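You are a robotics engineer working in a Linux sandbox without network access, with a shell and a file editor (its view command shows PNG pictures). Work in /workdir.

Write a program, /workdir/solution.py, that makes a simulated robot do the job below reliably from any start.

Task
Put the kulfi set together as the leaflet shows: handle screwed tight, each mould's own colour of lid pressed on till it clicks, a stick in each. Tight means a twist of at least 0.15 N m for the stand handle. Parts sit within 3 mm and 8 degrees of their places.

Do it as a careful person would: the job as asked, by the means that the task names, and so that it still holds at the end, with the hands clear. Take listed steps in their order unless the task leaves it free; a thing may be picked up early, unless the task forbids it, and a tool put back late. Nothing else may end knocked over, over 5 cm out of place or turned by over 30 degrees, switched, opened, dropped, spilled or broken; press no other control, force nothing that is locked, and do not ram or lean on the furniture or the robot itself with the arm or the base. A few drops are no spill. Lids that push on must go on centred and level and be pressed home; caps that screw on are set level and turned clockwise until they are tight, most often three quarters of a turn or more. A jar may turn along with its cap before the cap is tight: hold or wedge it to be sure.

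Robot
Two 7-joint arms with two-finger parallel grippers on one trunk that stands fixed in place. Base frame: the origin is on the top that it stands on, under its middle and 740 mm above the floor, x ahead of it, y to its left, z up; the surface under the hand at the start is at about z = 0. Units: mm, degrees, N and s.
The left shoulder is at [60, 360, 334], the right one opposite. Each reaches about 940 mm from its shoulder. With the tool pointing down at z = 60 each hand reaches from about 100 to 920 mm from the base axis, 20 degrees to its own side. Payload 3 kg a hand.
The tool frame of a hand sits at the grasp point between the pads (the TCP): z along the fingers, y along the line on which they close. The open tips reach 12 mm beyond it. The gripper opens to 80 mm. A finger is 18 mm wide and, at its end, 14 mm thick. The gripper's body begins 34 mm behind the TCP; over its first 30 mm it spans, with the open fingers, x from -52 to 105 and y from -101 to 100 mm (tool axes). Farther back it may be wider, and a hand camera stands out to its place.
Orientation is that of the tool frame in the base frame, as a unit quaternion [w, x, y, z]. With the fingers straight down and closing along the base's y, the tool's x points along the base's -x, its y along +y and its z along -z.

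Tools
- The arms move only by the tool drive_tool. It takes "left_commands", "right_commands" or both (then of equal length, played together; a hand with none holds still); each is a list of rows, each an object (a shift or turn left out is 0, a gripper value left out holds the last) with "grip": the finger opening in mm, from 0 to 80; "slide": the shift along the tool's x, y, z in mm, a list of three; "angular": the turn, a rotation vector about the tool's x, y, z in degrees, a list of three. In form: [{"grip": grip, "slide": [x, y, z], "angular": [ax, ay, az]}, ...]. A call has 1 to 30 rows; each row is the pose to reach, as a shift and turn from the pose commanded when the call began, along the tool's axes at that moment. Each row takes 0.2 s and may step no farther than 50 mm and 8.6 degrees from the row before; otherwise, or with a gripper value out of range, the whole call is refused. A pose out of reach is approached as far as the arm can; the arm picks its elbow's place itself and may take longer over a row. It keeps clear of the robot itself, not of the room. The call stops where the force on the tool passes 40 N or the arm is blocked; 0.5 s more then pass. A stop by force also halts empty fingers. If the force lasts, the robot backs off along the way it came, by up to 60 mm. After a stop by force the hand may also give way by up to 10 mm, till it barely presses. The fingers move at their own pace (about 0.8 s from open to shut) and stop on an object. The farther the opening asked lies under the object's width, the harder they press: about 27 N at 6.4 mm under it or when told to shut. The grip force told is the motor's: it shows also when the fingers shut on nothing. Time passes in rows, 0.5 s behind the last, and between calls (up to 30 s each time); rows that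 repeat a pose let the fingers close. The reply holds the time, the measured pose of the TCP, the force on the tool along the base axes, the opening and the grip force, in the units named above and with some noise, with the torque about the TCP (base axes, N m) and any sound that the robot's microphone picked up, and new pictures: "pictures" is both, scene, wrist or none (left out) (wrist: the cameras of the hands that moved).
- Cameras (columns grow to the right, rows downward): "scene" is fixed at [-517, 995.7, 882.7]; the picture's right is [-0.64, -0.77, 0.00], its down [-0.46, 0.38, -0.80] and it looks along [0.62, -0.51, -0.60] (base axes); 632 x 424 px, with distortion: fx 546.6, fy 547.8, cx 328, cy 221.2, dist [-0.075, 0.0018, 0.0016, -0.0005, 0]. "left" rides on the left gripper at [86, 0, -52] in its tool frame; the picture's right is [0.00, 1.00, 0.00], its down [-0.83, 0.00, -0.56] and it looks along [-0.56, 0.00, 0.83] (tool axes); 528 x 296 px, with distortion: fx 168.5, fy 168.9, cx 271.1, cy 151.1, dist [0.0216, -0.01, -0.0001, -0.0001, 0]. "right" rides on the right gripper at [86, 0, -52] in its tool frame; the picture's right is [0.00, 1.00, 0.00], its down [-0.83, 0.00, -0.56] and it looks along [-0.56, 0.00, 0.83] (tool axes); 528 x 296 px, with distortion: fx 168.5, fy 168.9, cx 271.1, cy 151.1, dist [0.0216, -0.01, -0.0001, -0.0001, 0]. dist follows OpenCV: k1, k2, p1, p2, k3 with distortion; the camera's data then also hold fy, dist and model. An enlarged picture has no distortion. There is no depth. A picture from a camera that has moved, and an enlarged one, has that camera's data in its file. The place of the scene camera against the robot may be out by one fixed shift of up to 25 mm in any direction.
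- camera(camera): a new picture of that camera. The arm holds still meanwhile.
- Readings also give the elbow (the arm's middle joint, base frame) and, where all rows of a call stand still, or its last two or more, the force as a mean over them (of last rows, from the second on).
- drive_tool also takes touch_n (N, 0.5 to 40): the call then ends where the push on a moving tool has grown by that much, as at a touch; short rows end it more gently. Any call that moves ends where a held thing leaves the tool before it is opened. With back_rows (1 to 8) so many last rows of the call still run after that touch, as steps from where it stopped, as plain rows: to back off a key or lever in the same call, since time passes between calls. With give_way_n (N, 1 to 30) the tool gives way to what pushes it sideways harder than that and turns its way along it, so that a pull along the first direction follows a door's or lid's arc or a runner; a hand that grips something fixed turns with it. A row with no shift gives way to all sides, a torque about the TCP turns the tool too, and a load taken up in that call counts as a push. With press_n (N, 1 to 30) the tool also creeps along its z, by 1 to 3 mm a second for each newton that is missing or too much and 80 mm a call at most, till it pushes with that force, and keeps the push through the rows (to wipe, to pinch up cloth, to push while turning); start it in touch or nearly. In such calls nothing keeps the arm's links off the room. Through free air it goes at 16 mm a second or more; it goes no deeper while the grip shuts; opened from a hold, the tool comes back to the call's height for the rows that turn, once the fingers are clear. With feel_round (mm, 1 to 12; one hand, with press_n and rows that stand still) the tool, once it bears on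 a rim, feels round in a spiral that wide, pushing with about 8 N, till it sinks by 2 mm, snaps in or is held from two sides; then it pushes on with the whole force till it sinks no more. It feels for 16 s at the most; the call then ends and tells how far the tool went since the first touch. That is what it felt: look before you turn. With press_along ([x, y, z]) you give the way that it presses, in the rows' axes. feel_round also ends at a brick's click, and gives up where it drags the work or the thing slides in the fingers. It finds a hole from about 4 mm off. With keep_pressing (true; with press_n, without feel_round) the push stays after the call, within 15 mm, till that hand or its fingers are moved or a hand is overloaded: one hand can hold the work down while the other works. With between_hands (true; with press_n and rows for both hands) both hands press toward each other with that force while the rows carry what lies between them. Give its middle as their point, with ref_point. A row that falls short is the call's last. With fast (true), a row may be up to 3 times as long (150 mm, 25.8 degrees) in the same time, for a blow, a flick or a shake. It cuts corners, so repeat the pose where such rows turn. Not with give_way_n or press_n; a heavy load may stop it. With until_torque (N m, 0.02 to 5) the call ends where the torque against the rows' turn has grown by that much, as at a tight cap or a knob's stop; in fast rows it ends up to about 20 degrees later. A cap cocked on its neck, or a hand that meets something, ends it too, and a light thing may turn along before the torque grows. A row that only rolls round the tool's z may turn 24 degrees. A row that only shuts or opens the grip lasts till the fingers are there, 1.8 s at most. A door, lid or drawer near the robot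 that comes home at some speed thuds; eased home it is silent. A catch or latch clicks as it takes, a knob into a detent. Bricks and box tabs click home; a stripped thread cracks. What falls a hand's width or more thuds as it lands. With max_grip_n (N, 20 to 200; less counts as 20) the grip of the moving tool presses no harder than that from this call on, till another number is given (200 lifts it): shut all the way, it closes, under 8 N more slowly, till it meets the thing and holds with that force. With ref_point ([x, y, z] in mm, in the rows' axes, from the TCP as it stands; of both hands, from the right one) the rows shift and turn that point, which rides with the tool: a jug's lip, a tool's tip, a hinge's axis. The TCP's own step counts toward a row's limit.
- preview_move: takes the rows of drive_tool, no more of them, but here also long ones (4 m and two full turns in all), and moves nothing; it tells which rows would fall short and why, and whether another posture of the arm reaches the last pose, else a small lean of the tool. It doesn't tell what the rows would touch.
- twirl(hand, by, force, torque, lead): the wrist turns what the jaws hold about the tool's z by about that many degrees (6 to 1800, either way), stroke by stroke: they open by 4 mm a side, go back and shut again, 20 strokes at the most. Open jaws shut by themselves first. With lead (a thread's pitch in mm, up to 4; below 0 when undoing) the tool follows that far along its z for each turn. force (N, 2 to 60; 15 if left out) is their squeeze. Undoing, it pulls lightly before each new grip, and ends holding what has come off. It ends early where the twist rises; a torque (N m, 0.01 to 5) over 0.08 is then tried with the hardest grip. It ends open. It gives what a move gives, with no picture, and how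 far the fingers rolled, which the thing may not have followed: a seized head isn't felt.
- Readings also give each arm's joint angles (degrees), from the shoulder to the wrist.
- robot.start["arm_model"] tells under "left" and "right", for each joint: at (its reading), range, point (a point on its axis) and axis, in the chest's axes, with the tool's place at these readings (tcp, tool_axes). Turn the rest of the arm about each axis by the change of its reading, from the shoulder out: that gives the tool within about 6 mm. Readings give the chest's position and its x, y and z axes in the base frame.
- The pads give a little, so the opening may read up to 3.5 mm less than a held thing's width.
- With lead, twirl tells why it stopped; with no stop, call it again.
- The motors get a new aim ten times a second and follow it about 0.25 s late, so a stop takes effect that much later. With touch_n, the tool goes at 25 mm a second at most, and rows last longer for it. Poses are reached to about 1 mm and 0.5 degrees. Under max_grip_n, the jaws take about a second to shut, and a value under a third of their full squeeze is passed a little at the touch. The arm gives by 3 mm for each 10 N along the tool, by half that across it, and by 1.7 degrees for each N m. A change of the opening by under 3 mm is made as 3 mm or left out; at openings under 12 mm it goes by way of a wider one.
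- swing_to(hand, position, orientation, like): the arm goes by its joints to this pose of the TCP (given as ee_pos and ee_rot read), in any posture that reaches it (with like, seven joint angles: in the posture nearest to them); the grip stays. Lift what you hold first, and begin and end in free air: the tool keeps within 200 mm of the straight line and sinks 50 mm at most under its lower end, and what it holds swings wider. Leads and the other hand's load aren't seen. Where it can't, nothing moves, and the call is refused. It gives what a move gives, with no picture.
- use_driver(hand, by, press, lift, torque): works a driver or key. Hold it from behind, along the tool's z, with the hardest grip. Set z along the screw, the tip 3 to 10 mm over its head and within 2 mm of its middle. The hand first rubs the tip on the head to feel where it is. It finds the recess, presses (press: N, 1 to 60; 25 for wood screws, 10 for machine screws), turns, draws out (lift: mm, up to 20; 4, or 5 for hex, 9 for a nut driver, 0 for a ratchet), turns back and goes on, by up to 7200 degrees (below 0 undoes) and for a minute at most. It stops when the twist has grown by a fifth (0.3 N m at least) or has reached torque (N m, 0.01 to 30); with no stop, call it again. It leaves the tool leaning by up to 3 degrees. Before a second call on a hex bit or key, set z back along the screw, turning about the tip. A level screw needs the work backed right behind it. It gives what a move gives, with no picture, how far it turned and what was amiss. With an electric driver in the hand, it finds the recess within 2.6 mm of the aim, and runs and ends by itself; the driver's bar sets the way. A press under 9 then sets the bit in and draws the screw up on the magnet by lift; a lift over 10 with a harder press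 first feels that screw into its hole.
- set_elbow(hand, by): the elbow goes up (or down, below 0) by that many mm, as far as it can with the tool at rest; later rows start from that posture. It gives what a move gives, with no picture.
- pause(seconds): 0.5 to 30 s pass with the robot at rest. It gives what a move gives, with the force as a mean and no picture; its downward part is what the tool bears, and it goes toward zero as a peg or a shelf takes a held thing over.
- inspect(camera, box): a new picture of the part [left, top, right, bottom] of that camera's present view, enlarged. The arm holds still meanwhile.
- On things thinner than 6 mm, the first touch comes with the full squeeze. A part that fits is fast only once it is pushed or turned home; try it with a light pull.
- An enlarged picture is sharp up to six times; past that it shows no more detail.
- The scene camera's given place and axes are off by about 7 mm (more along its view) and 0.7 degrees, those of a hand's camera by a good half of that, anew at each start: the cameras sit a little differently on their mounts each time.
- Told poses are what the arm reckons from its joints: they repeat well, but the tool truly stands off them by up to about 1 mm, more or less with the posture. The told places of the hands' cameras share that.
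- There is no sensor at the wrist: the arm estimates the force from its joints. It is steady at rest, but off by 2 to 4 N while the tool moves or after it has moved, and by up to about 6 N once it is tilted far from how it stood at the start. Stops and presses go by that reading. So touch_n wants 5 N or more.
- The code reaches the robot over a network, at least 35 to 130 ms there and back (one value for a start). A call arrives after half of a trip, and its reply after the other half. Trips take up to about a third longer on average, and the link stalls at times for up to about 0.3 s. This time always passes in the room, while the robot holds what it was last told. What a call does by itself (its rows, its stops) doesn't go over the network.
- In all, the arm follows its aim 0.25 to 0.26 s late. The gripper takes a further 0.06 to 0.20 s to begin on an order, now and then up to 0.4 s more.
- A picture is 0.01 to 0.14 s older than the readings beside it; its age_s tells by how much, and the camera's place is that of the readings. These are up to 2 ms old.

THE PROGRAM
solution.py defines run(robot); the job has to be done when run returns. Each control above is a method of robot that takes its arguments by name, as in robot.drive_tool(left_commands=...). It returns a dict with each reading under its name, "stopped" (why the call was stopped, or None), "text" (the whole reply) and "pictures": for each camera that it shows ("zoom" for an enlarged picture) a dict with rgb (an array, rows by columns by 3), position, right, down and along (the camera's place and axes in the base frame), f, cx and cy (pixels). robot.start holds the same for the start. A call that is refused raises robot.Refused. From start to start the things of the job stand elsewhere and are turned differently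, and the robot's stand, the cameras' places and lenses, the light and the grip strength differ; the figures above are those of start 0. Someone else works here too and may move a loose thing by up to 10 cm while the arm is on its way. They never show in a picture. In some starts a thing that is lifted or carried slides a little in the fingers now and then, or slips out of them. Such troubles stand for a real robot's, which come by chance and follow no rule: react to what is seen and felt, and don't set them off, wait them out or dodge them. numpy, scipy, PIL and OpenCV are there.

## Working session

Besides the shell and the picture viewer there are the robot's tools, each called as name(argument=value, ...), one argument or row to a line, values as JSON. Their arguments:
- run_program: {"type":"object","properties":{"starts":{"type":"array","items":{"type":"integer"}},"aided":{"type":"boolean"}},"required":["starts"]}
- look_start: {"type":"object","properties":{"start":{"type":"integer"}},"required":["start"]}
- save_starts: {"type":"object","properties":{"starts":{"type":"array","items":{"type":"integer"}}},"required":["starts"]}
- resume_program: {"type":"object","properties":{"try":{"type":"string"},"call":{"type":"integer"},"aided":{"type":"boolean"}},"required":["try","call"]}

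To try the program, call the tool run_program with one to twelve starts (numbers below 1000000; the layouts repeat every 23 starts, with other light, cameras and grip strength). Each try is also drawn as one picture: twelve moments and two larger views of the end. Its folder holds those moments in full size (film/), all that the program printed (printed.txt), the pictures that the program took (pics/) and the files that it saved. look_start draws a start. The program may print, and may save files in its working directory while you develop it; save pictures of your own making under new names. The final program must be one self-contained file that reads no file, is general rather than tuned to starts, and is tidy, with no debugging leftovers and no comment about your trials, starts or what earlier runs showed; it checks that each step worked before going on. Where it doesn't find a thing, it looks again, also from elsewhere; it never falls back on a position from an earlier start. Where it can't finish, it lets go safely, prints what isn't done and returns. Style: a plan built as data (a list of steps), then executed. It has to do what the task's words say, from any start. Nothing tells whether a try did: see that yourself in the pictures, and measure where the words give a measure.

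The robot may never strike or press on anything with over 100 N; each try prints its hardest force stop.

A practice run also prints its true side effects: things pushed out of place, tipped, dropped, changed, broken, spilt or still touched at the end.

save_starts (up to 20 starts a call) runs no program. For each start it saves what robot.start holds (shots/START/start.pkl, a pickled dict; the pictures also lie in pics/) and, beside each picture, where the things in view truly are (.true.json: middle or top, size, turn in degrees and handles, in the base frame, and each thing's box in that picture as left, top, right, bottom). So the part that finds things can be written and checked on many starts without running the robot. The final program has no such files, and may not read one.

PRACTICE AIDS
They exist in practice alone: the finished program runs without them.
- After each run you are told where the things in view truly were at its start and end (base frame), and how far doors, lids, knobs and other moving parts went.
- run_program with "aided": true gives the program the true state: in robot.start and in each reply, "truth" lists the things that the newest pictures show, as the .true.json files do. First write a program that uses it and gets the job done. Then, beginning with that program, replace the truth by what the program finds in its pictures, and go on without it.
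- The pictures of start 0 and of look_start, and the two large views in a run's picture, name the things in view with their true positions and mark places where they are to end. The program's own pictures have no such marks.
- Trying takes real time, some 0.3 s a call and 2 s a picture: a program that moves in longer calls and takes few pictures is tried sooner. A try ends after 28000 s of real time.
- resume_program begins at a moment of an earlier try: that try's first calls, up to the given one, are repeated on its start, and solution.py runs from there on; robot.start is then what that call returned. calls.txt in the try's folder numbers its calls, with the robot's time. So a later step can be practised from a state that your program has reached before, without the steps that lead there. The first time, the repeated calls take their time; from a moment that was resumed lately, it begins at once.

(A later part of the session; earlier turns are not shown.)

```bash
cd /workdir; cat src/d_job.py
```

```text
# -------------------------------------------------------------------------------------- the job

Part = namedtuple('Part', 'grip ledge width force tilt hover entry')
PARTS = {  # height of the grasp, of the face under the fingertips; the grasp's width and force; the most
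    # tilt of the hand while fitting it; how far over its place it is measured, and first meets anything
    'base': Part(44, 10, 21, 40, 0, 0, 0),
    'holder': Part(20, 4, 28, 40, 55, 55, 30),
    'handle': Part(82, 0, 30, 40, 5, 50, 6),
    'mould': Part(85, 0, 37.5, 20, 30, 85, 42),
    'lid': Part(24, 13, 13.6, 30, 5, 60, 11),
    'stick': Part(116, 0, 6, 20, 55, 115, 90),
}
SEARCHES = [  # the poses in which a thing may rest, and the heights at which it is looked for
    ('base', [pose()], [2]),
    ('holder', [spin(a) for a in range(0, 60, 5)], [2]),
    ('block', [spin(a) for a in range(0, 180, 3)], [38]),
    ('handle', [pose()], [8, 38, 80]),
    ('handle', [spin(a) @ SHAPES['handle'].lying for a in range(0, 360, 10)], [14]),
    ('mould', [pose()], [8, 38, 80]),
    ('mould', [spin(a) @ SHAPES['mould'].lying for a in range(0, 360, 10)], [16]),
    ('lid', [pose()], [8]),
    ('stick', [spin(a) @ SHAPES['stick'].lying for a in range(0, 180, 3)], [3]),
]
PATTERN = ('pink', 'green', 'yellow') * 2  # anticlockwise, from the seat on the leaflet's right
KIT = [('base', 'white'), ('holder', 'white'), ('block', 'wood'), ('handle', 'black')]
KIT += [(kind, colour) for kind in ('mould', 'lid') for colour in PATTERN] + [('stick', 'wood')] * 6
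HOLDER_ON_BASE, HANDLE_ON_STUD, HANDLE_HOME, MOULD_ON_BASE, LID_ON_MOULD, STICK_IN_LID = 44, 70, 66, 6, 75, -71
STATIONS = [(70, 340, 320, 0, 0, 35), (30, 400, 320, 0, 0, 15), (5, 340, 320, 0, 0, 38),
            (-40, 400, 320, 0, 0, 15), (-62, 340, 320, 0, 0, 35), (-62, 340, 320, -70, 0, 20)]
MORE_STATIONS = [(-45, 500, 340, -30, 0, 20), (-25, 290, 300, 0, 0, 45), (0, 460, 360, 0, 0, 15),
                 (40, 290, 300, 0, 0, 45), (50, 480, 320, 0, 0, 15), (85, 330, 300, 0, 0, 35)]
TILTS = (0, 15, 25, 35, 45, 52)
HOVER, PRESS = 60, 7
DETOUR = 20
LIKELY, SURE = 0.25, 0.3


def heading(thing):
    """The bearing of a standing thing's x axis, or of a lying thing's top end."""
    return bearing(thing.T[:3, 2 if thing.fallen else 0])


def ranked(options):
    """The options, each led by its cost, that can be done at all; the cheapest first."""
    return sorted((option for option in options if option[0] < np.inf), key=lambda option: option[0])


class Job:
    def __init__(self, robot):
        self.robot, self.arm = robot, Arm(robot, 'left')
        self.leaflet = self.block = self.overview = None
        self.stand = {}  # the base and what is fitted on it, by kind or by (kind, seat)
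        self.loose, self.decoys, self.bound_for = [], [], []
        self.turned = 0

    # ---- moving

    def things(self, but=()):
        known = FIXTURES + [self.leaflet, self.block, *self.stand.values(), *self.loose]
        return [thing for thing in known if thing and thing not in but]

    def carried(self):
        return [self.arm.load] if self.arm.load else []

    def go(self, goals, hover=0, gap=None):
        """Go over the first of the goals that the arm can both get over and come down to."""
        arm = self.arm
        load = [Thing(thing.kind, arm.hold) for thing in self.carried()]
        room = Room(self.things(), max(arm.gap, gap or 0), load)
        for goal in itertools.islice(goals, 12):
            above = raised(goal, hover)
            path = room.route(arm.aim, above)
            if path and arm.can_follow(path + [goal]):
                arm.follow(path, gap)
                arm.settle()
                return goal
        raise Trouble('no way there')

    # ---- looking

    def survey(self):
        """Look round from above and take stock; look closely at what is new, and from elsewhere for what is missing."""
        views, known, first, self.decoys = [], list(self.loose), not self.overview, []
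        for stations in (STATIONS, MORE_STATIONS):
            for station in sorted(stations, reverse=polar(self.arm.aim)[0] > 0):
                try:
                    self.go([from_polar(station)], gap=None if self.arm.load else 80)
                    views.append(self.arm.look())
                except Trouble:
                    self.check_load()
            if not views:
                continue
            self.overview = Overview(views, self.carried())
            for _ in range(12):
                missing = self.take_stock(known)
                new = next((thing for thing in self.loose if thing not in known and (thing.fallen or not first)), None)
                if not new:
                    break
                (known if self.examine(new) else self.decoys).append(new)
            if not missing:
                return

    def track(self, lead, group, height):
        """Follow things that stand together, if the overview has their lead at another place."""
        stances = [pose((0, 0, lead.place[2]), (0, 0, heading(lead) + turn)) for turn in range(-30, 31, 5)]
        taken = FIXTURES + [self.leaflet] * bool(self.leaflet)
        for likeness, guess in self.overview.guesses(lead.kind, lead.colour, stances, [height], taken)[:1]:
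            if norm(guess.place - lead.place) > 12 and likeness > self.overview.likeness(lead) + 0.15:
                shift = guess.T @ inv(lead.T)
                for thing in group:
                    thing.T = shift @ thing.T

    def take_stock(self, known=()):
        """Find the things in the overview. Returns what is missing."""
        overview = self.overview
        self.loose = [thing for thing in self.loose if thing.kind == 'stick' and not thing.fallen and thing in known]
        if not self.leaflet:
            stances = [spin(a) for a in range(-90, 91, 3)]
            feet = overview.guesses('leaflet foot', 'white', stances, [2], FIXTURES)
            self.leaflet = Thing('leaflet', feet[0][1].T) if feet else None
        if self.stand:
            lead = self.stand.get('holder', self.stand['base'])
            self.track(lead, self.stand.values(), lead.place[2] + 2)
        if self.block:
            self.track(self.block, [self.block] + self.loose, 38)
        taken, missing = self.things(), list(KIT)
        for thing in taken + self.carried():
            if (thing.kind, thing.colour) in missing:
                missing.remove((thing.kind, thing.colour))
        guesses = [(likeness - 0.25 * thing.fallen * (kind != 'stick'), thing)
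                   for kind, stances, heights in SEARCHES for colour in COLOURS
                   if (kind, colour) in missing and (self.block or kind != 'stick')
                   for likeness, thing in overview.guesses(kind, colour, stances, heights, taken)]
        guesses += [(LIKELY, thing) for thing in self.last_resorts()]
        for likeness, thing in sorted(guesses, key=lambda guess: -guess[0]):
            thing = next((other for other in known if other.resembles(thing)), thing)
            if (likeness < LIKELY or (thing.kind, thing.colour) not in missing or overlaps(thing, self.things())
                    or any(decoy.resembles(thing) for decoy in self.decoys)):
                continue
            missing.remove((thing.kind, thing.colour))
            if thing.kind == 'base':
                self.stand['base'] = thing
            elif thing.kind == 'block':
                self.block = thing
                self.loose += [Thing('stick', thing.T @ hole, 'wood') for hole in BLOCK_HOLES]
                missing = [item for item in missing if item[0] != 'stick']
            else:
                self.loose.append(thing)
        return missing

    def last_resorts(self):
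        """Where a thing may be that the overview doesn't show: at its place on the stand, or in the block."""
        holes = [self.block.T @ hole for hole in BLOCK_HOLES] if self.block else []
        sticks = [Thing('stick', T, 'wood') for T in holes]
        return self.bound_for + [stick for stick in sticks if not any(map(stick.resembles, self.loose))]

    def examine(self, thing):
        """Look closely at a thing from above. Returns whether it is there; tells a lying thing's ends apart."""
        try:
            self.look_over(thing.middle, 200)
        except Trouble:
            return False
        view, frame = self.arm.look_at([thing], 22), pose(thing.middle)
        turn = 14 * (thing.fallen or thing.kind == 'holder')
        others = [other for other in self.things() + self.carried() if other is not thing]
        results = []
        for end in (0, 180) if thing.fallen else (0,):
            trial = Thing(thing.kind, frame @ spin(end) @ inv(frame) @ thing.T)
            quality = fit(view, [trial], others, frame, (14, 14, 0, 0, 0, turn), (9, 9, 1, 1, 1, turn + 0.01))
            results.append((quality, trial.T))
        quality, T = max(results, key=lambda result: result[0])
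        if quality >= SURE:
            thing.T = T
        return quality >= SURE

    def measure(self, view, things, search, spread, frame=None):
        """Fit things to a picture, together; they stay where they were if it doesn't show them."""
        before = [thing.T for thing in things]
        frame = pose(things[0].middle) if frame is None else frame
        if fit(view, things, self.things(but=things) + [t for t in self.carried() if t not in things],
               frame, search, spread) < SURE:
            for thing, T in zip(things, before):
                thing.T = T
            return False
        return True

    def measure_standing(self, view, things, reach=8.0, turn=0.0):
        return self.measure(view, things, (reach, reach, 0, 0, 0, turn),
                            (reach, reach, 0.4, 0.02, 0.02, turn + 0.01))

    def measure_load(self):
        """Find how the load sits in the fingers now; it may have slid or swung."""
        arm, thing = self.arm, self.arm.load
        self.check_load()
        frame = pose(arm.pose[:3, 3], (0, 0, bearing(arm.pose[:3, 1]) - 90))
        twist = 3 if thing.kind == 'holder' else 0
        for margin, search, spread in ((12, (3, 1, 5, 0, 5, twist), (1.2, 0.4, 2, 0.4, 2, twist + 0.01)),
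                                       (70, (9, 0, 18, 0, 32, 0), (5, 0.4, 9, 0.4, 12, twist + 0.01))):
            view = arm.look_at([thing], margin)
            if self.measure(view, [thing], search, spread, frame):
                arm.hold = inv(view.hand) @ thing.T
                return
        raise Trouble(f'the {thing} is not to be seen in the fingers')

    def look_over(self, target, distance, yaws=(0, -30, 30, -60, 60, -90), tilts=(0, 15, 30, 45)):
        """Put the camera at a distance from the target, facing it."""
        room, goals = Room(self.things(), 80), []
        for tilt, yaw in itertools.product(tilts, yaws):
            T = hand_pose((0, 0, 0), bearing(target - SHOULDER) + yaw, tilt)
            T = pose(target - moved(T @ self.arm.in_hand, np.array([0, -0.1, 1]) * distance)) @ T
            if leeway(T) >= 0 and room.clearance(T) > 20:
                goals.append(T)
        self.go(goals, gap=80)

    def look_over_stand(self, distance=190):
        """Measure the base and the holder on it from above."""
        base, holder = self.stand['base'], self.stand.get('holder')
        self.look_over(base.place + (0, 0, 44 if holder else 0), distance)
        self.measure_stand(self.arm.look_at([base, holder or base]), 10, 8 if holder else 30)

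    def measure_stand(self, view, reach, turn):
        base, holder = self.stand['base'], self.stand.get('holder')
        lead = holder or base
        before = lead.T
        if not self.measure_standing(view, [lead], reach, turn):
            raise Trouble('the stand is not where it was')
        for thing in self.stand.values():
            if thing is not lead:
                thing.T = lead.T @ inv(before) @ thing.T

    # ---- handling

    def check_load(self):
        arm = self.arm
        if arm.load and not -4.5 < arm.gap - PARTS[arm.load.kind].width < 2.5:
            lost, arm.load = arm.load, None
            raise Trouble(f'the {lost} is not in the fingers')

    def grasp_pose(self, thing, yaw, tilt):
        part = PARTS[thing.kind]
        along, ledge = (min(part.grip, thing.shape.height - 8), 0) if thing.fallen else (part.grip, part.ledge)
        point = moved(thing.T, np.array([0, 0, along]))
        tips = 11.5 * np.cos(np.radians(tilt)) + 9 * abs(np.sin(np.radians(tilt)))
        point[2] = max(point[2], thing.skin[:, 2].min() + ledge + tips + 0.8)
        return hand_pose(point, yaw, tilt)

    def grasps(self, thing, but=()):
        """The ways to take hold of a thing, each with its cost, the best first."""
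        room = Room(self.things(but=[thing, *but]), PARTS[thing.kind].width + 12)
        if thing.fallen:
            ways = itertools.product((-27, -15) + TILTS, heading(thing) + np.array([0, 180]))
        elif thing.kind == 'holder':
            ways = itertools.product(TILTS, heading(thing) + np.arange(30, 360, 60))
        else:
            ways = itertools.product(TILTS, range(0, 360, 12))
        poses = [self.grasp_pose(thing, yaw, tilt) for tilt, yaw in ways]
        return ranked((room.rate(T, HOVER, T[:3, 3], 1.5), T) for T in poses)

    def placings(self, thing, hold, target, but=()):
        """The poses of the hand that bring a thing, so held, to the target; each with its cost, the best first."""
        part = PARTS[thing.kind]
        room = Room(self.things(but=[thing, *but]), part.width + 7)
        poses = [target @ spin(angle) @ inv(hold) for angle in range(0, 360, 60 if thing.kind == 'holder' else 6)]
        return ranked((room.rate(T, part.hover, target[:3, 3] + (0, 0, part.entry), 1), T) for T in poses)

    def take_hold(self, thing, goals, measure):
        """Go over the thing, measure it, come down and shut the fingers on it."""
        arm, part = self.arm, PARTS[thing.kind]
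        goal = self.go(goals, HOVER, part.width + 12)
        yaw = bearing(goal[:3, 1]) - 90 - heading(thing)
        measure()
        goal = self.grasp_pose(thing, heading(thing) + yaw, polar(goal)[5])
        arm.follow(sweep(arm.aim, raised(goal, 28)))
        arm.follow([raised(goal, height) for height in (22, 16, 10, 5, 2, 0)], touch_n=10)
        arm.grip(0, max_grip_n=part.force)
        if not -4.5 < arm.gap - part.width < 2.5:
            self.let_go(part.width + 12)
            raise Trouble(f'the fingers missed the {thing}')

    def let_go(self, gap, rise=HOVER):
        self.arm.load = None
        self.arm.grip(gap)
        self.arm.move(raised(self.arm.aim, rise))

    def pick(self, thing, goals):
        arm = self.arm

        def measure():
            turn = 6 * (thing.fallen or thing.kind == 'holder')
            if not self.measure_standing(arm.look_at([thing]), [thing], turn=turn):
                self.loose.remove(thing)
                raise Trouble(f'the {thing} is not where it was')
< truncated lines 293-373 >
...          raise Trouble(f'no {kind} can be taken')
            options = ranked(options)
            self.pick(options[0][1], [T for _, thing, T in options if thing is options[0][1]])
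        raise Trouble(f'the {kind} cannot be brought to its place')

    def line_up(self, target, supports, measure):
        """Hold the load over its place and measure both. Returns the pose of the hand that puts it there."""
        arm, thing = self.arm, self.arm.load
        part = PARTS[thing.kind]
        for _ in range(3):
            options = self.placings(thing, arm.hold, target(), supports)
            if thing.kind == 'handle':
                options.sort(key=lambda option: abs(polar(option[1])[3] - 50))
            self.go((T for _, T in options), part.hover)
            self.measure_load()
            measure(arm.look_at(supports))
            goal = self.steer(target(), 60 if thing.kind == 'holder' else None)
            change = inv(arm.aim) @ raised(goal, part.hover)
            if lean(change) < 3 and norm(change[:3, 3]) < 7:
                return goal
        raise Trouble(f'the {thing} does not stay put in the fingers')

    def bring(self, target, supports, measure, rests=(-3, 2.5)):
        """Carry the load over its place and lower it till it rests there."""
        arm, thing = self.arm, self.arm.load
        part = PARTS[thing.kind]
        for nudge in ((0, 0, 0), (0, 0, 0), (1.2, 0, 0), (-0.6, 1, 0), (-0.6, -1, 0)):
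            goal = pose(nudge) @ self.line_up(target, supports, measure)
            arm.move(raised(goal, part.hover))
            if rests[0] < self.lower(goal, part.entry) < rests[1]:
                return goal
            arm.move(raised(goal, part.hover))
        raise Trouble(f'the {thing} does not go into its place')

    def leave(self, key, target):
        """Let go of the load in its place on the stand, and rise."""
        thing = self.stand[key] = self.arm.load
        thing.T = target @ spin(bearing((inv(target) @ thing.T)[:3, 0]))
        self.let_go(PARTS[thing.kind].width + 7)
        return thing

    def confirm(self, key, sway=0.0):
        """See that a part stands where it was left."""
        thing = self.stand[key]
        frame = pose((*thing.place[:2], 92))
        before = thing.T
        seen = self.measure(self.arm.look_at([thing]), [thing], (3, 3, 0, sway, sway, 0),
                            (1.5, 1.5, 0.7, sway + 0.4, sway + 0.4, 0.01), frame)
        if not seen or norm((inv(frame) @ thing.T @ inv(before) @ frame)[:3, 3]) > 3.5:
            del self.stand[key]
            raise Trouble(f'the {thing} is not in its place')

    # ---- the steps

    def park_right_arm(self):
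        arm = Arm(self.robot, 'right')
        for goal in (np.r_[arm.aim[:2, 3], 430], np.array([295, -275, 700])):
            way = goal - arm.aim[:3, 3]
            arm.follow([pose(share * way) @ arm.aim for share in eased(norm(way) / 45)])

    def find_parts(self):
        self.survey()
        if not (self.leaflet and self.block and self.stand):
            raise Trouble('the leaflet, the sticks or the base is not to be seen')

    def calibrate(self):
        """Learn how the camera sits on the hand, from the holder seen from several sides."""
        arm, sightings = self.arm, []
        holder = next((thing for thing in self.loose if thing.kind == 'holder'), None)
        if not holder:
            raise Trouble('the holder is not to be seen')
        for distance, yaws, tilts in ((320, (0, -25, 25), (0, 15, 30)), (220, (60, 40, 20), (0, 15, 30)),
                                      (220, (0, -20, 20), (25, 15)), (220, (-75, -55, -95), (0, 15, 30)),
                                      (220, (-140, -120, -100), (0, 15, 30))):
            self.look_over(holder.place, distance, yaws, tilts)
            view = arm.look_at([holder], 16)
            if not self.measure(view, [holder], (12, 12, 0, 0, 0, 4), (9, 9, 4, 1, 1, 4)):
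                raise Trouble('the holder is not where it was')
            sightings.append((view, holder.T))
            holder.T = upright(raised(holder.T, -holder.place[2]))
        if np.ptp([T[:2, 3] for _, T in sightings], axis=0).max() > 14:
            raise Trouble('the holder was moved')
        arm.mount = solve_mount(sightings)
        self.leaflet, self.block, self.stand, self.loose = None, None, {}, []
        self.overview = Overview([View(old.picture, arm.mount, arm.in_hand, old.gap) for old in self.overview.views])
        self.take_stock()

    def work_spot(self, least, wanted):
        """The best place for the stand at `least` so far from the arm, and the loose things in the way there."""
        start = self.stand['base'].place
        others = self.things(but=self.stand.values())
        movable = [thing for thing in self.loose if thing.kind != 'stick' or thing.fallen]
        points = self.overview.points(2)[::2, ::2].reshape(-1, 3)
        radius = norm((points - SHOULDER)[:, :2], axis=1)
        keep = (radius > least) & (radius < 515) & (self.overview.bare(150)[::2, ::2].ravel() > 0.3)
        keep &= norm(points - start, axis=1) < 400
        points, radius = points[keep], radius[keep]
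        ways = start + (0, 0, 2) + np.linspace(0.2, 1, 17)[:, None, None] * (points - start) * (1, 1, 0)
        blocked = np.array([t.distance(ways).min(0) < (83 if t.kind == 'holder' else 93) for t in movable])
        cost = 60 * blocked.sum(0) + 0.03 * norm(points - start, axis=1) + 0.2 * np.maximum(0, wanted - radius)
        cost += 0.6 * np.maximum(0, 150 - self.leaflet.distance(points))
        cost += sum(0.4 * np.maximum(0, (125 if t.kind == 'lid' else 105) - t.distance(points))
                    for t in self.loose if t.kind != 'holder')
        for thing in others:
            if thing not in movable:
                cost += 1000 * (thing.distance(ways).min(0) < min(88, thing.distance(start + (0, 0, 2)) - 1))
        best = cost.argmin()
        return points[best] * (1, 1, 0), [thing for thing, hit in zip(movable, blocked[:, best]) if hit]

    def slide_stand(self, least, wanted):
        """Slide the stand, by its post or its hub, to where the hand can work on it."""
        arm, base = self.arm, self.stand['base']
        top = self.stand.get('holder', base)
        if arm.load:
            self.set_down()
        self.look_over_stand()
        if norm((base.place - SHOULDER)[:2]) > wanted:
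            return
        spot, in_the_way = self.work_spot(least, wanted)
        for thing in in_the_way:
            self.pick(thing, [T for _, T in self.grasps(thing)])
            self.set_down(avoid=np.linspace(base.place, spot, 9))
        for _ in range(4):
            way = (spot - base.place) * (1, 1, 0)
            if norm(way) < 8:
                return
            room = Room(self.things(but=[base, top]), 44)

            def share_of_way(T):
                steps = ((s, pose(s * way) @ T) for s in np.linspace(0.1, 1, 10))
                return next((s - 0.1 for s, U in steps if room.rate(U, HOVER, U[:3, 3], 6) == np.inf), 1)

            grasps = ranked((cost - 10 * share_of_way(T), T) for cost, T in self.grasps(top, [base])[:30])
            self.take_hold(top, [T for _, T in grasps], lambda: self.measure_stand(arm.look_at([top]), 6, 4))
            way, before = (spot - base.place) * (1, 1, 0) * share_of_way(arm.aim), arm.pose
            stopped = arm.drive([pose(share * way) @ raised(arm.aim, 1) for share in eased(norm(way) / 14)])
            for thing in {base, top}:
                thing.T = pose((arm.pose - before)[:3, 3] * (1, 1, 0)) @ thing.T
            self.let_go(PARTS[top.kind].width + 12)
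            if stopped:
                raise Trouble(f'the stand does not slide: {stopped}')
            self.look_over_stand()
        raise Trouble('the stand does not get to the work spot')

    def seat_holder(self):
        arm, base = self.arm, self.stand['base']
        if arm.load:
            self.set_down()
        self.look_over_stand()
        target = raised(base.T, HOLDER_ON_BASE)
        self.fetch('holder', 'white', target, [base])
        self.bring(lambda: target, [base], lambda view: None)
        self.leave('holder', target).T = target
        self.look_over_stand()

    def turn_handle(self, most=360):
        """One clockwise stroke, pressing so that the stand holds still. Returns whether it took a firm twist."""
        arm, handle = self.arm, self.stand['handle']
        start, axis = arm.aim, pose(handle.place)
        arm.follow([raised(start, -depth) for depth in (2, 4.5, PRESS)])
        rest, stroke = arm.twist, min(most, polar(start)[3] + 160)
        path = [raised(axis @ spin(-angle) @ inv(axis) @ start, -PRESS - angle / 360)
                for angle in stroke * eased(stroke / (8.3 if stroke > 60 else 3))]
        stopped = arm.drive(path, until_torque=0.33)
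        firm = 'torque' in stopped if stopped else arm.twist - rest > 0.22
        self.turned += polar(start)[3] - polar(arm.pose)[3]
        if not stopped:
            arm.follow([raised(arm.aim, PRESS)])
        height = max(HANDLE_HOME, HANDLE_ON_STUD - self.turned / 360)
        handle.T = raised(self.stand['holder'].T, height - HOLDER_ON_BASE)
        self.let_go(PARTS['handle'].width + 12, 35)
        return firm

    def start_handle(self):
        holder = self.stand['holder']

        def target():
            return raised(holder.T, HANDLE_ON_STUD - HOLDER_ON_BASE)

        self.fetch('handle', 'black', target(), [holder])
        self.bring(target, [holder], lambda view: self.measure_stand(view, 6, 3))
        self.stand['handle'], self.arm.load, self.turned = self.arm.load, None, 0
        self.turn_handle()

    def tighten_handle(self):
        """Turn till a stroke takes a firm twist, and a short one after it does so again."""
        arm, holder, handle = self.arm, self.stand['holder'], self.stand['handle']
        firm = 0
        for _ in range(16):
            yaw = bearing(handle.place - SHOULDER) + 68
            self.go([self.grasp_pose(handle, yaw, 0)], 35, PARTS['handle'].width + 12)
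            self.measure_stand(arm.look_at([holder, handle]), 6, 30)
            if firm == 2:
                break
            goal = self.grasp_pose(handle, yaw, 0)
            arm.follow(sweep(arm.aim, raised(goal, 20)) + [raised(goal, height) for height in (12, 5, 0)])
            arm.grip(0, max_grip_n=PARTS['handle'].force)
            firm = firm + 1 if self.turn_handle(20 if firm else 360) else 0
        else:
            raise Trouble('the handle does not get tight')
        holder.T = holder.T @ spin(60 * round((heading(self.leaflet) - 90 - heading(holder)) / 60))

    def put_mould(self, seat):
        holder = self.stand['holder']

        def target():
            return holder.T @ pose(SEATS[seat] + (0, 0, MOULD_ON_BASE - HOLDER_ON_BASE))

        self.fetch('mould', PATTERN[seat], target())
        self.bring(target, [holder], lambda view: self.measure_stand(view, 6, 3))
        self.leave(('mould', seat), target())
        self.confirm(('mould', seat))

    def put_on(self, kind, colour, support, height, rests):
        """Bring a lid or a stick to its place on the part that takes it."""
        def target():
            top = moved(support.T, np.array([0, 0, support.shape.height]))
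            return pose(top + (0, 0, height - support.shape.height))

        def measure(view):
            frame = pose(moved(support.T, np.array([0, 0, support.shape.height])))
            if not self.measure(view, [support], (4, 4, 0, 0, 0, 0), (2, 2, 0.4, 0.2, 0.2, 0.01), frame):
                raise Trouble('the stand is not where it was')

        self.fetch(kind, colour, target(), [support])
        return self.bring(target, [support], measure, rests), target()

    def put_lid(self, seat):
        arm = self.arm
        goal, target = self.put_on('lid', PATTERN[seat], self.stand['mould', seat], LID_ON_MOULD, (-2, 5))
        clicked = 'snap' in arm.text
        for force in (20, 28):
            if not clicked:
                arm.drive([raised(arm.aim, -depth) for depth in range(1, 17)], touch_n=force)
                clicked = 'snap' in arm.text
                arm.aim = raised(goal, arm.pose[2, 3] - goal[2, 3])
        if not clicked:
            arm.move(raised(goal, HOVER))
            raise Trouble('the lid does not click')
        self.leave(('lid', seat), target)
        self.confirm(('lid', seat))

    def put_stick(self, seat):
        _, target = self.put_on('stick', 'wood', self.stand['lid', seat], STICK_IN_LID, (-5, 4))
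        self.leave(('stick', seat), target)
        self.confirm(('stick', seat), sway=4)

    def stand_back(self):
        self.go([from_polar(station) for station in STATIONS[1:]], gap=80)

    # ---- when things go wrong

    def recover(self):
        arm = self.arm
        try:
            self.check_load()
        except Trouble as trouble:
            print(trouble)
        if arm.aim[2, 3] < 200:
            arm.drive(sweep(arm.aim, raised(arm.aim, HOVER)))
        self.survey()

    def give_up(self):
        """Put down what is in the hand and leave the hand clear."""
        for action in ([self.set_down] if self.arm.load else []) + [self.stand_back]:
            try:
                action()
            except (Trouble, self.robot.Refused) as trouble:
                print(trouble)


# ------------------------------------------------------------------------------------- the plan

Step = namedtuple('Step', 'name action arguments', defaults=[()])
PLAN = [
    Step('lift the right arm out of the way', Job.park_right_arm),
    Step('find the parts', Job.find_parts),
    Step('calibrate the camera', Job.calibrate),
    Step('slide the base clear of the arm', Job.slide_stand, (200, 220)),
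    Step('seat the holder on the base', Job.seat_holder),
    Step('slide the stand into easy reach', Job.slide_stand, (365, 385)),
    Step('start the handle on its stud', Job.start_handle),
    Step('screw the handle tight', Job.tighten_handle),
    *[Step(f'stand a {colour} mould in seat {k + 1}', Job.put_mould, (k,)) for k, colour in enumerate(PATTERN)],
    *[Step(f'press a {colour} lid on mould {k + 1}', Job.put_lid, (k,)) for k, colour in enumerate(PATTERN)],
    *[Step(f'put a stick in lid {k + 1}', Job.put_stick, (k,)) for k in range(6)],
    Step('take the hand clear', Job.stand_back),
]
TRIES = 4


def run(robot):
    job, to_do, failures = Job(robot), list(PLAN), dict.fromkeys(PLAN, 0)
    while to_do and failures[to_do[0]] < TRIES:
        step = to_do[0]
        try:
            if failures[step]:
                job.recover()
            step.action(job, *step.arguments)
            to_do.pop(0)
        except (Trouble, robot.Refused) as trouble:
            print(f'{step.name}: {trouble}')
            failures[step] += 1
    if to_do:
        job.give_up()
        print('Not done: ' + '; '.join(step.name for step in to_do))
    else:
        print('The kulfi set is put together.')
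```

```bash
cd /workdir; sed -n 285,380p src/d_job.py
```

```text
    def pick(self, thing, goals):
        arm = self.arm

        def measure():
            turn = 6 * (thing.fallen or thing.kind == 'holder')
            if not self.measure_standing(arm.look_at([thing]), [thing], turn=turn):
                self.loose.remove(thing)
                raise Trouble(f'the {thing} is not where it was')

        self.take_hold(thing, goals, measure)
        self.loose.remove(thing)
        arm.load, arm.hold = thing, inv(arm.pose) @ thing.T
        arm.hold[1, 3] = 0
        arm.follow(sweep(arm.aim, raised(arm.aim, 55 if thing.kind == 'stick' else 25), step=12))
        self.check_load()

    def lower(self, goal, entry):
        """Feel the way down to the goal. Returns how far over it the hand met something."""
        arm, heights = self.arm, [entry + 5]
        while heights[-1] > -7:
            heights.append(heights[-1] - (4.5 if 20 < heights[-1] < entry - 6 else 1.5))
        arm.follow(sweep(arm.aim, raised(goal, heights[0]), step=20))
        arm.drive([raised(goal, height) for height in heights[1:]], touch_n=7)
        self.check_load()
        height = arm.pose[2, 3] - goal[2, 3]
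        arm.aim = raised(goal, height)
        return height

    def free_spots(self, near, size, avoid):
        """Places on the bare table, in easy reach and well clear of things."""
        points = self.overview.points(2)[::3, ::3]
        radius = norm((points - SHOULDER)[..., :2], axis=-1)
        room = np.minimum(distance_to(self.things(), points), self.leaflet.distance(points) - 40)
        for place in avoid:
            room = np.minimum(room, norm((points - place)[..., :2], axis=-1) - 86)
        room -= size
        cost = 0.05 * norm(points - near, axis=-1) + np.maximum(0, 60 - room) + abs(radius - 400) / 15
        cost[(radius < 325) | (radius > 600) | (room < 8) | (self.overview.bare(150)[::3, ::3] < 0.4)] = np.inf
        for _ in range(8):
            spot = points.reshape(-1, 3)[cost.argmin()] * (1, 1, 0)
            if cost.min() < np.inf:
                yield pose(spot, (0, 0, bearing(spot - SHOULDER)))
            cost[norm(points - spot, axis=-1) < 45] = np.inf

    def set_down(self, avoid=()):
        """Put the load on a free spot of the table: upright if it can be, else lying so that it can be righted."""
        arm, thing = self.arm, self.arm.load
        stances = [(pose(), thing.shape.radius)] * (thing.kind != 'stick') + [(thing.shape.lying, 60)]
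        goals = (T for stance, size in stances for spot in self.free_spots(thing.place, size, avoid)
                 for _, T in self.placings(thing, arm.hold, spot @ stance)[:2])
        spot = self.go(goals, 30) @ arm.hold
        self.measure_load()
        self.lower(self.steer(spot), 6)
        thing.T = spot @ spin(bearing((inv(spot) @ thing.T)[:3, 0]))
        self.loose.append(thing)
        self.let_go(PARTS[thing.kind].width + 12)

    def steer(self, target, period=None):
        """The pose of the hand that brings the load to the target with the least turn about its axis."""
        off = bearing((inv(target) @ self.arm.aim @ self.arm.hold)[:3, 0])
        return target @ spin(off if period is None else period * round(off / period)) @ inv(self.arm.hold)

    def fetch(self, kind, colour, target, but=()):
        """Take up a part so that it can be brought to the target, by way of a free spot if need be."""
        arm, part = self.arm, PARTS[kind]
        self.bound_for = [Thing(kind, target, colour)]

        def fitting_cost(thing, hold):
            """What it takes to fit a thing so held: DETOUR for each time that it must be put down first."""
            tilt = polar(target @ inv(hold))[5]
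            options = self.placings(thing, hold, target, but) if abs(tilt) <= part.tilt else []
            return options[0][0] if options else DETOUR * (1 if -55 < tilt < 68 else 2)

        for _ in range(4):
            if arm.load and (arm.load.kind, arm.load.colour) == (kind, colour):
                if fitting_cost(arm.load, arm.hold) < DETOUR:
                    return
            if arm.load:
                self.set_down()
            options, costs = [], {}
            for thing in [thing for thing in self.loose if (thing.kind, thing.colour) == (kind, colour)]:
                for cost, T in self.grasps(thing):
                    hold = inv(T) @ thing.T
                    tilt = round(polar(target @ inv(hold))[5])
                    if tilt not in costs:
                        costs[tilt] = fitting_cost(thing, hold)
                    options.append((cost + costs[tilt] - DETOUR * thing.fallen, thing, T))
            if not options:
                raise Trouble(f'no {kind} can be taken')
            options = ranked(options)
            self.pick(options[0][1], [T for _, thing, T in options if thing is options[0][1]])
        raise Trouble(f'the {kind} cannot be brought to its place')

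    def line_up(self, target, supports, measure):
        """Hold the load over its place and measure both. Returns the pose of the hand that puts it there."""
        arm, thing = self.arm, self.arm.load
```

```bash
cd /workdir; cat dev/build dev/ed.py dev/dbg.py dev/refit.py; echo ------; cat dev/sf.py dev/st.py; cat v/s1.py; ls runs; cat dev/last dev/show dev/show2
```

```text
#!/bin/bash
cd /workdir; cat src/a_geometry.py src/b_vision.py src/c_arm.py src/d_job.py > src/all.py
if [ "$1" = final ]; then cp src/all.py solution.py; else (cat src/all.py; echo "STOP_AFTER = ${1:-99}; SKIP = ${SKIP:-0}"; cat dev/dbg.py) > solution.py; fi
python3 -m py_compile solution.py && wc -l src/all.py
A,B,C,D=['/workdir/src/'+f for f in('a_geometry.py','b_vision.py','c_arm.py','d_job.py')]
G='/workdir/dev/dbg.py'
def sub(path, a, b, n=1):
    s=open(path).read(); assert s.count(a)>=1, (path,a)
    assert n==0 or s.count(a)==n, (s.count(a),a)
    open(path,'w').write(s.replace(a,b))


# ======== development diagnostics
import re, pickle, time, traceback
np.set_printoptions(precision=1, suppress=True, linewidth=220)
_log = open('log.txt', 'w'); _state = dict(t=0, n=0, truth=None, cpu=time.process_time()); _fits = []
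_print = print
def log(*a): _log.write(f"{_state['t']:.0f} " + ' '.join(str(x) for x in a) + '\n'); _log.flush()
def print(*a): log('PRINT', *a); _print(*[str(x)[:160] for x in a])
_NAME = {'base':'kulfi stand base','holder':'mould holder','mould':'kulfi mould','lid':'mould lid','handle':'stand handle','stick':'bamboo stick'}
class _Robot:
    def __init__(s, r): s._r = r; s.start = r.start; s.Refused = r.Refused
    def __getattr__(s, name):
        f = getattr(s._r, name)
        def call(**kw):
            try: r = f(**kw)
            except s.Refused as e: log('REFUSED', name, e); raise
            _state['n'] += 1; _state['t'] = r.get('time_s', _state['t'])
            if name in ('camera', 'inspect'): _state['truth'] = r.get('truth')
            heard = [l for l in r['text'].split('\n') if l.startswith('heard')]
            if r.get('stopped') or heard: log(f"  #{_state['n']} stop", re.sub(r'stopped in | .left hand.|the force on the tool changed by as much as was asked.*', '', str(r.get('stopped')))[:120], heard, 'z', r['left_ee_pos'][2], 'F', r['left_force'], 'gap', r['left_finger_gap'])
            elif name == 'drive_tool' and norm(r['left_force']) > 9: log(f"  #{_state['n']} force", r['left_force'], 'twist', r['left_wrist_torque'][2], 'grip', r['left_grasp_force'], 'z', r['left_ee_pos'][2])
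            if name == 'preview_move' and 'fall short' in r['text']: log('  preview', r['text'][:260].replace('\n', ' '))
            return r
        return call
def _truth(th):
    T = _state['truth']
    if not T or th.kind not in _NAME: return ''
    c = moved(th.T, th.shape.bounds.mean(0)); T = [t for t in T if t['name'] == _NAME[th.kind]]
    if not T: return ''
    t = min(T, key=lambda t: norm(t['centre'] - c))
    if norm(t['centre'] - c) > 25: return ''
    return f"| err {c - t['centre']} tilt {t['tilt']}" + (f" yaw {wrapped(bearing(th.T[:3,0]) - t['yaw'], 0, 60):.1f}" if th.kind in ('base', 'holder') else '')
_fit = fit
def fit(view, things, others, frame, search, spread):
    T0 = [t.T for t in things]; q = _fit(view, things, others, frame, search, spread)
    d = inv(frame) @ things[0].T @ inv(T0[0]) @ frame; k = len(_fits)
    _fits.append(dict(n=_state['n'], picture=view.picture, camera=view.camera, hand=view.hand, gap=view.gap, things=[(t.kind, T, t.colour) for t, T in zip(things, T0)], after=[t.T for t in things], others=[(t.kind, t.T) for t in others], frame=frame, search=search, spread=spread, q=q))
    log(f"  fit{k} #{_state['n']} {things[0]} q={q:.2f} d={d[:3,3]} {Rotation.from_matrix(d[:3,:3]).as_rotvec(degrees=True)} {_truth(things[0])}")
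    return q
def _wrap(cls, name, text):
    f = getattr(cls, name)
    def g(self, *a, **k):
        r = f(self, *a, **k); log(' ', name, text(self, r, *a)); return r
    setattr(cls, name, g)
_wrap(Job, 'go', lambda s, r, *a: f"{polar(r).round().astype(int)} q={np.round(s.arm.joints).astype(int)} e{s.arm.elbow:.0f} off={s.arm.pose[:3,3]-s.arm.aim[:3,3]}")
_wrap(Job, 'set_down', lambda s, r, *a: f'{s.loose[-1]} at {s.loose[-1].middle} lean {lean(s.loose[-1].T):.0f}')
_wrap(Job, 'lower', lambda s, r, *a: f'{r:.1f}')
_wrap(Job, 'take_hold', lambda s, r, th, *a: f'{th} at {th.place} gap {s.arm.gap}')
_wrap(Job, 'turn_handle', lambda s, r, *a: f'stop {r} turned {s.turned:.0f}')
_wrap(Job, 'work_spot', lambda s, r, *a: f'{r[0]} {[str(t) for t in r[1]]} leaflet {s.leaflet.distance(r[0]):.0f}')
_wrap(Job, 'calibrate', lambda s, r, *a: f"{s.arm.mount[:3,3]} {Rotation.from_matrix(s.arm.mount[:3,:3]).as_rotvec(degrees=True).round(2).tolist()}")
_stocks = []
def _stock(s, r, *a):
    _stocks.append(dict(n=_state['n'], views=[(v.picture, v.gap) for v in s.overview.views], mount=s.arm.mount, in_hand=s.arm.in_hand, things=[(t.kind, t.T, t.colour) for t in s.things()]))
    return f'missing {r} ' + ' '.join(f"{t.kind[0]}{(t.colour or '-')[0]}({t.middle[0]:.0f},{t.middle[1]:.0f}{',L' if lean(t.T) > 30 else ''})" for t in s.things()[len(FIXTURES):] if (t not in a[0] and t not in s.stand.values() if a and a[0] else t.kind != 'stick'))
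_wrap(Job, 'take_stock', _stock)
def _step(step):
    def action(job, *a):
        log(f"STEP #{_state['n']}", step.name, f"cpu {time.process_time() - _state['cpu']:.0f}"); return step.action(job, *a)
    return Step(step.name, action, step.arguments)
PLAN = [_step(s) for s in PLAN][:STOP_AFTER]
_run = run
if SKIP:
    def _run(robot):
        job = Job(robot); dirty = False
        for step in PLAN:
            for k in range(3):
                try:
                    if dirty: job.recover()
                    dirty = False; step.action(job, *step.arguments); break
                except (Trouble, robot.Refused) as trouble:
                    log('TROUBLE', step.name, trouble); dirty = True
                except KeyError as e:
                    log('SKIPPED', e); break
            else:
                print('FAILED', step.name)
                if not step.name.startswith(('stand', 'press', 'put')): return
def run(robot):
    try: _run(_Robot(robot))
    except Exception: log(traceback.format_exc()); raise
    finally: pickle.dump(dict(fits=_fits, stocks=_stocks), open('debug.pkl', 'wb'))
"""refit.py kind runs... : redo stored fits with the present code; compare with the truth in the log"""
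import sys, re, pickle, glob, time, numpy as np
exec(open('/workdir/src/a_geometry.py').read() + open('/workdir/src/b_vision.py').read())
np.set_printoptions(precision=1, suppress=True, linewidth=200)
def cases(run):
    D = pickle.load(open(f'/workdir/runs/{run}/debug.pkl', 'rb')); S = D['stocks'][0]
    table = Overview([View(p, S['mount'], S['in_hand'], g) for p, g in S['views']]).table
    for l in open(f'/workdir/runs/{run}/log.txt'):
        m = re.search(r'fit(\d+) .*?(?:\| err \[(.*?)\] tilt (\d+).*)?$', l)
        if not m: continue
        f = D['fits'][int(m[1])]; kind, T, colour = f['things'][0]
        if not colour: continue
        v = View(f['picture'], np.eye(4), np.eye(4), f['gap'], table); v.camera, v.hand = f['camera'], f['hand']
        truth = Thing(kind, f['after'][0]).middle - np.array(m[2].split(), float) if m[2] else None
        held = bool(norm(f['frame'][:3, 3] - v.hand[:3, 3]) < 1)
        yield int(m[1]), f, v, Thing(kind, T, colour), [Thing(k, T) for k, T in f['others']], truth, held
if __name__ == '__main__':
    R = {}
    for run in sys.argv[2:]:
        for k, f, v, th, others, truth, held in cases(run):
            if sys.argv[1] not in ('all', th.kind): continue
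            t = time.time(); q, T = fit([v], th, others, f['frame'], f['search'], f['spread']); t = time.time() - t
            e0 = e1 = np.full(3, np.nan)
            if truth is not None: e0, e1 = Thing(th.kind, f['after'][0]).middle - truth, Thing(th.kind, T).middle - truth
            R.setdefault((th.kind, held), []).append([f['q'], q, norm(e0[:2]), norm(e1[:2]), t])
            if norm(T[:3, 3] - f['after'][0][:3, 3]) > 1.5 or q < 0.4: print(run, k, th, 'held' * held, f"q {f['q']:.2f}->{q:.2f}", e0, e1, f'lean {lean(T):.1f}')
    np.set_printoptions(precision=2)
    for k, r in R.items(): print(k, len(r), 'median', np.nanmedian(r, 0), 'min q', np.min(r, 0)[:2], 'max err', np.nanmax(r, 0)[2:4])
------
"""sf.py out run:k[,k..] ...  -> overlay of fits (before: red, after: green)"""
import sys, pickle, glob, numpy as np, cv2
sys.path.insert(0, '/workdir/src')
from all import *
def load(run):
    return pickle.load(open(glob.glob(f'/workdir/runs/{run}/debug.pkl')[0], 'rb'))
def mkview(f):
    v = View(f['picture'], np.eye(4), np.eye(4), f['gap']); v.camera, v.hand = f['camera'], f['hand']; return v
def draw(f, sc=1.0, Ts=None, dots=True):
    v = mkview(f); im = cv2.resize(np.ascontiguousarray(f['picture']['rgb'][..., ::-1]), None, fx=sc, fy=sc, interpolation=cv2.INTER_CUBIC)
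    others = [Thing(k, T) for k, T in f['others']]
    for col, TT in (((0, 0, 255), [t[1] for t in f['things']]), ((0, 160, 0), Ts or f['after'])) if dots else ():
        th = [Thing(t[0], T, t[2]) for t, T in zip(f['things'], TT)]
        p, n = v.outline(th, others)
        for u in v.project(p): cv2.circle(im, tuple(((u + .5) * sc * 16 - 8).round().astype(int)), 16 if col[1] else 8, col, -1, cv2.LINE_AA, 4)
    return im
def montage(ims, cols):
    h = max(i.shape[0] for i in ims); w = max(i.shape[1] for i in ims); M = np.zeros((-(-len(ims) // cols) * h, min(cols, len(ims)) * w, 3), np.uint8)
    for k, i in enumerate(ims): M[k // cols * h:k // cols * h + i.shape[0], k % cols * w:k % cols * w + i.shape[1]] = i
    return M
if __name__ == '__main__':
    ims = []; cols = int(sys.argv[2]); size = int(sys.argv[3])
    for a in sys.argv[4:]:
        run, ks = a.split(':'); D = load(run)
        for k in ks.split(','):
            f = D['fits'][int(k.rstrip('n'))]; im = draw(f, size / max(f['picture']['rgb'].shape[:2]), dots=not k.endswith('n'))
            cv2.putText(im, f"{run}:{k} q={f['q']:.2f}", (3, 14), 0, 0.45, (0, 0, 0), 1); ims.append(im)
    cv2.imwrite(sys.argv[1], montage(ims, cols))
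"""st.py run[:k] ... replay take_stock on the stored views, listing the guesses"""
import sys; sys.path.insert(0,'/workdir/dev')
from sf import *
import time
np.set_printoptions(precision=0,suppress=True,linewidth=220)
for a in sys.argv[1:]:
    run,k=a.split(':'); S=load(run)['stocks'][int(k)]
    views=[View(p,S['mount'],S['in_hand'],g) for p,g in S['views']]
    t=time.time(); O=Overview(views)
    taken=[Thing(k,T,c) for k,T,c in S['things'] if k not in('mould','lid','handle','holder') or T[2,3]>3]
    for kind,st,h in SEARCHES[3:]:
        for col in {c for k,c in KIT if k==kind}:
            g=sorted(O.guesses(kind,col,st,h,taken),key=lambda g:-g[0])[:3]
            if g: print(kind,col,'lying' if len(st)>1 else '',[(round(float(l),2),*th.middle[:2].round().astype(int).tolist(),round(heading(th))) for l,th in g])
    print(a,time.time()-t)
import sys; sys.path.insert(0,'/workdir/dev')
from refit import *
for run in ('020_start1','020_start5','020_start19'):
    first=None
    for k,f,v,th,others,truth,held in cases(run):
        if th.kind!='stick' or not held or truth is None: continue
        out=[]
        for search,spread in (((3,1,5,0,5,0),(1.2,.4,2,.4,2,.01)),((1.5,1,27,0,9,0),(1,.4,8,.4,2,.01))):
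            fr=f['frame']; t=Thing('stick',pose(fr[:3,3]-116*UP),'wood')
            t0=time.time(); q,T=fit([v],t,others,fr,search,spread)
            out.append(f"q {q:.2f} err {Thing('stick',T).middle-truth} lean {lean(T):.1f} {time.time()-t0:.1f}s")
        print(run,k,'true dz',round(truth[2]-(fr[2,3]-53.5)),' | '.join(out))
002_start1
004_start19
005_start19
006_start19
007_start19
008_start19
009_start19
010_start19
011_start19
012_start19
013_start19
014_start19
015_start14
015_start2
016_start0
016_start1
016_start10
016_start11
016_start3
016_start4
016_start5
016_start6
016_start7
016_start8
016_start9
017_start1
017_start19
017_start3
017_start5
018_start1
018_start19
018_start3
018_start5
019_start1
019_start19
019_start3
019_start5
020_start1
020_start19
020_start3
020_start5
ls -d /workdir/runs/* | tail -1
#!/bin/bash
d=$(/workdir/dev/last); sed -E 's/"left joints allow[^"]*",? ?//' $d/log.txt | cut -c1-${1:-420}; tail -1 $d/calls.txt; echo $d
#!/bin/bash
/workdir/dev/show 300 | sed -E 's/tilt 0 //; s/ \{\}//; s/left p=//; s/stop=None \[\]//; s/   truth//; s/ +/ /g; s/\.0([],])/\1/g; s/ q=\[[^]]*\]//; s/\(left hand\)//; s/; the comm.*//' | awk '/^t=/{printf "\n%s",$0;next}{printf " | %s",$0}' | sed 's/stand handle/H/; s/kulfi stand base/B/'
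```

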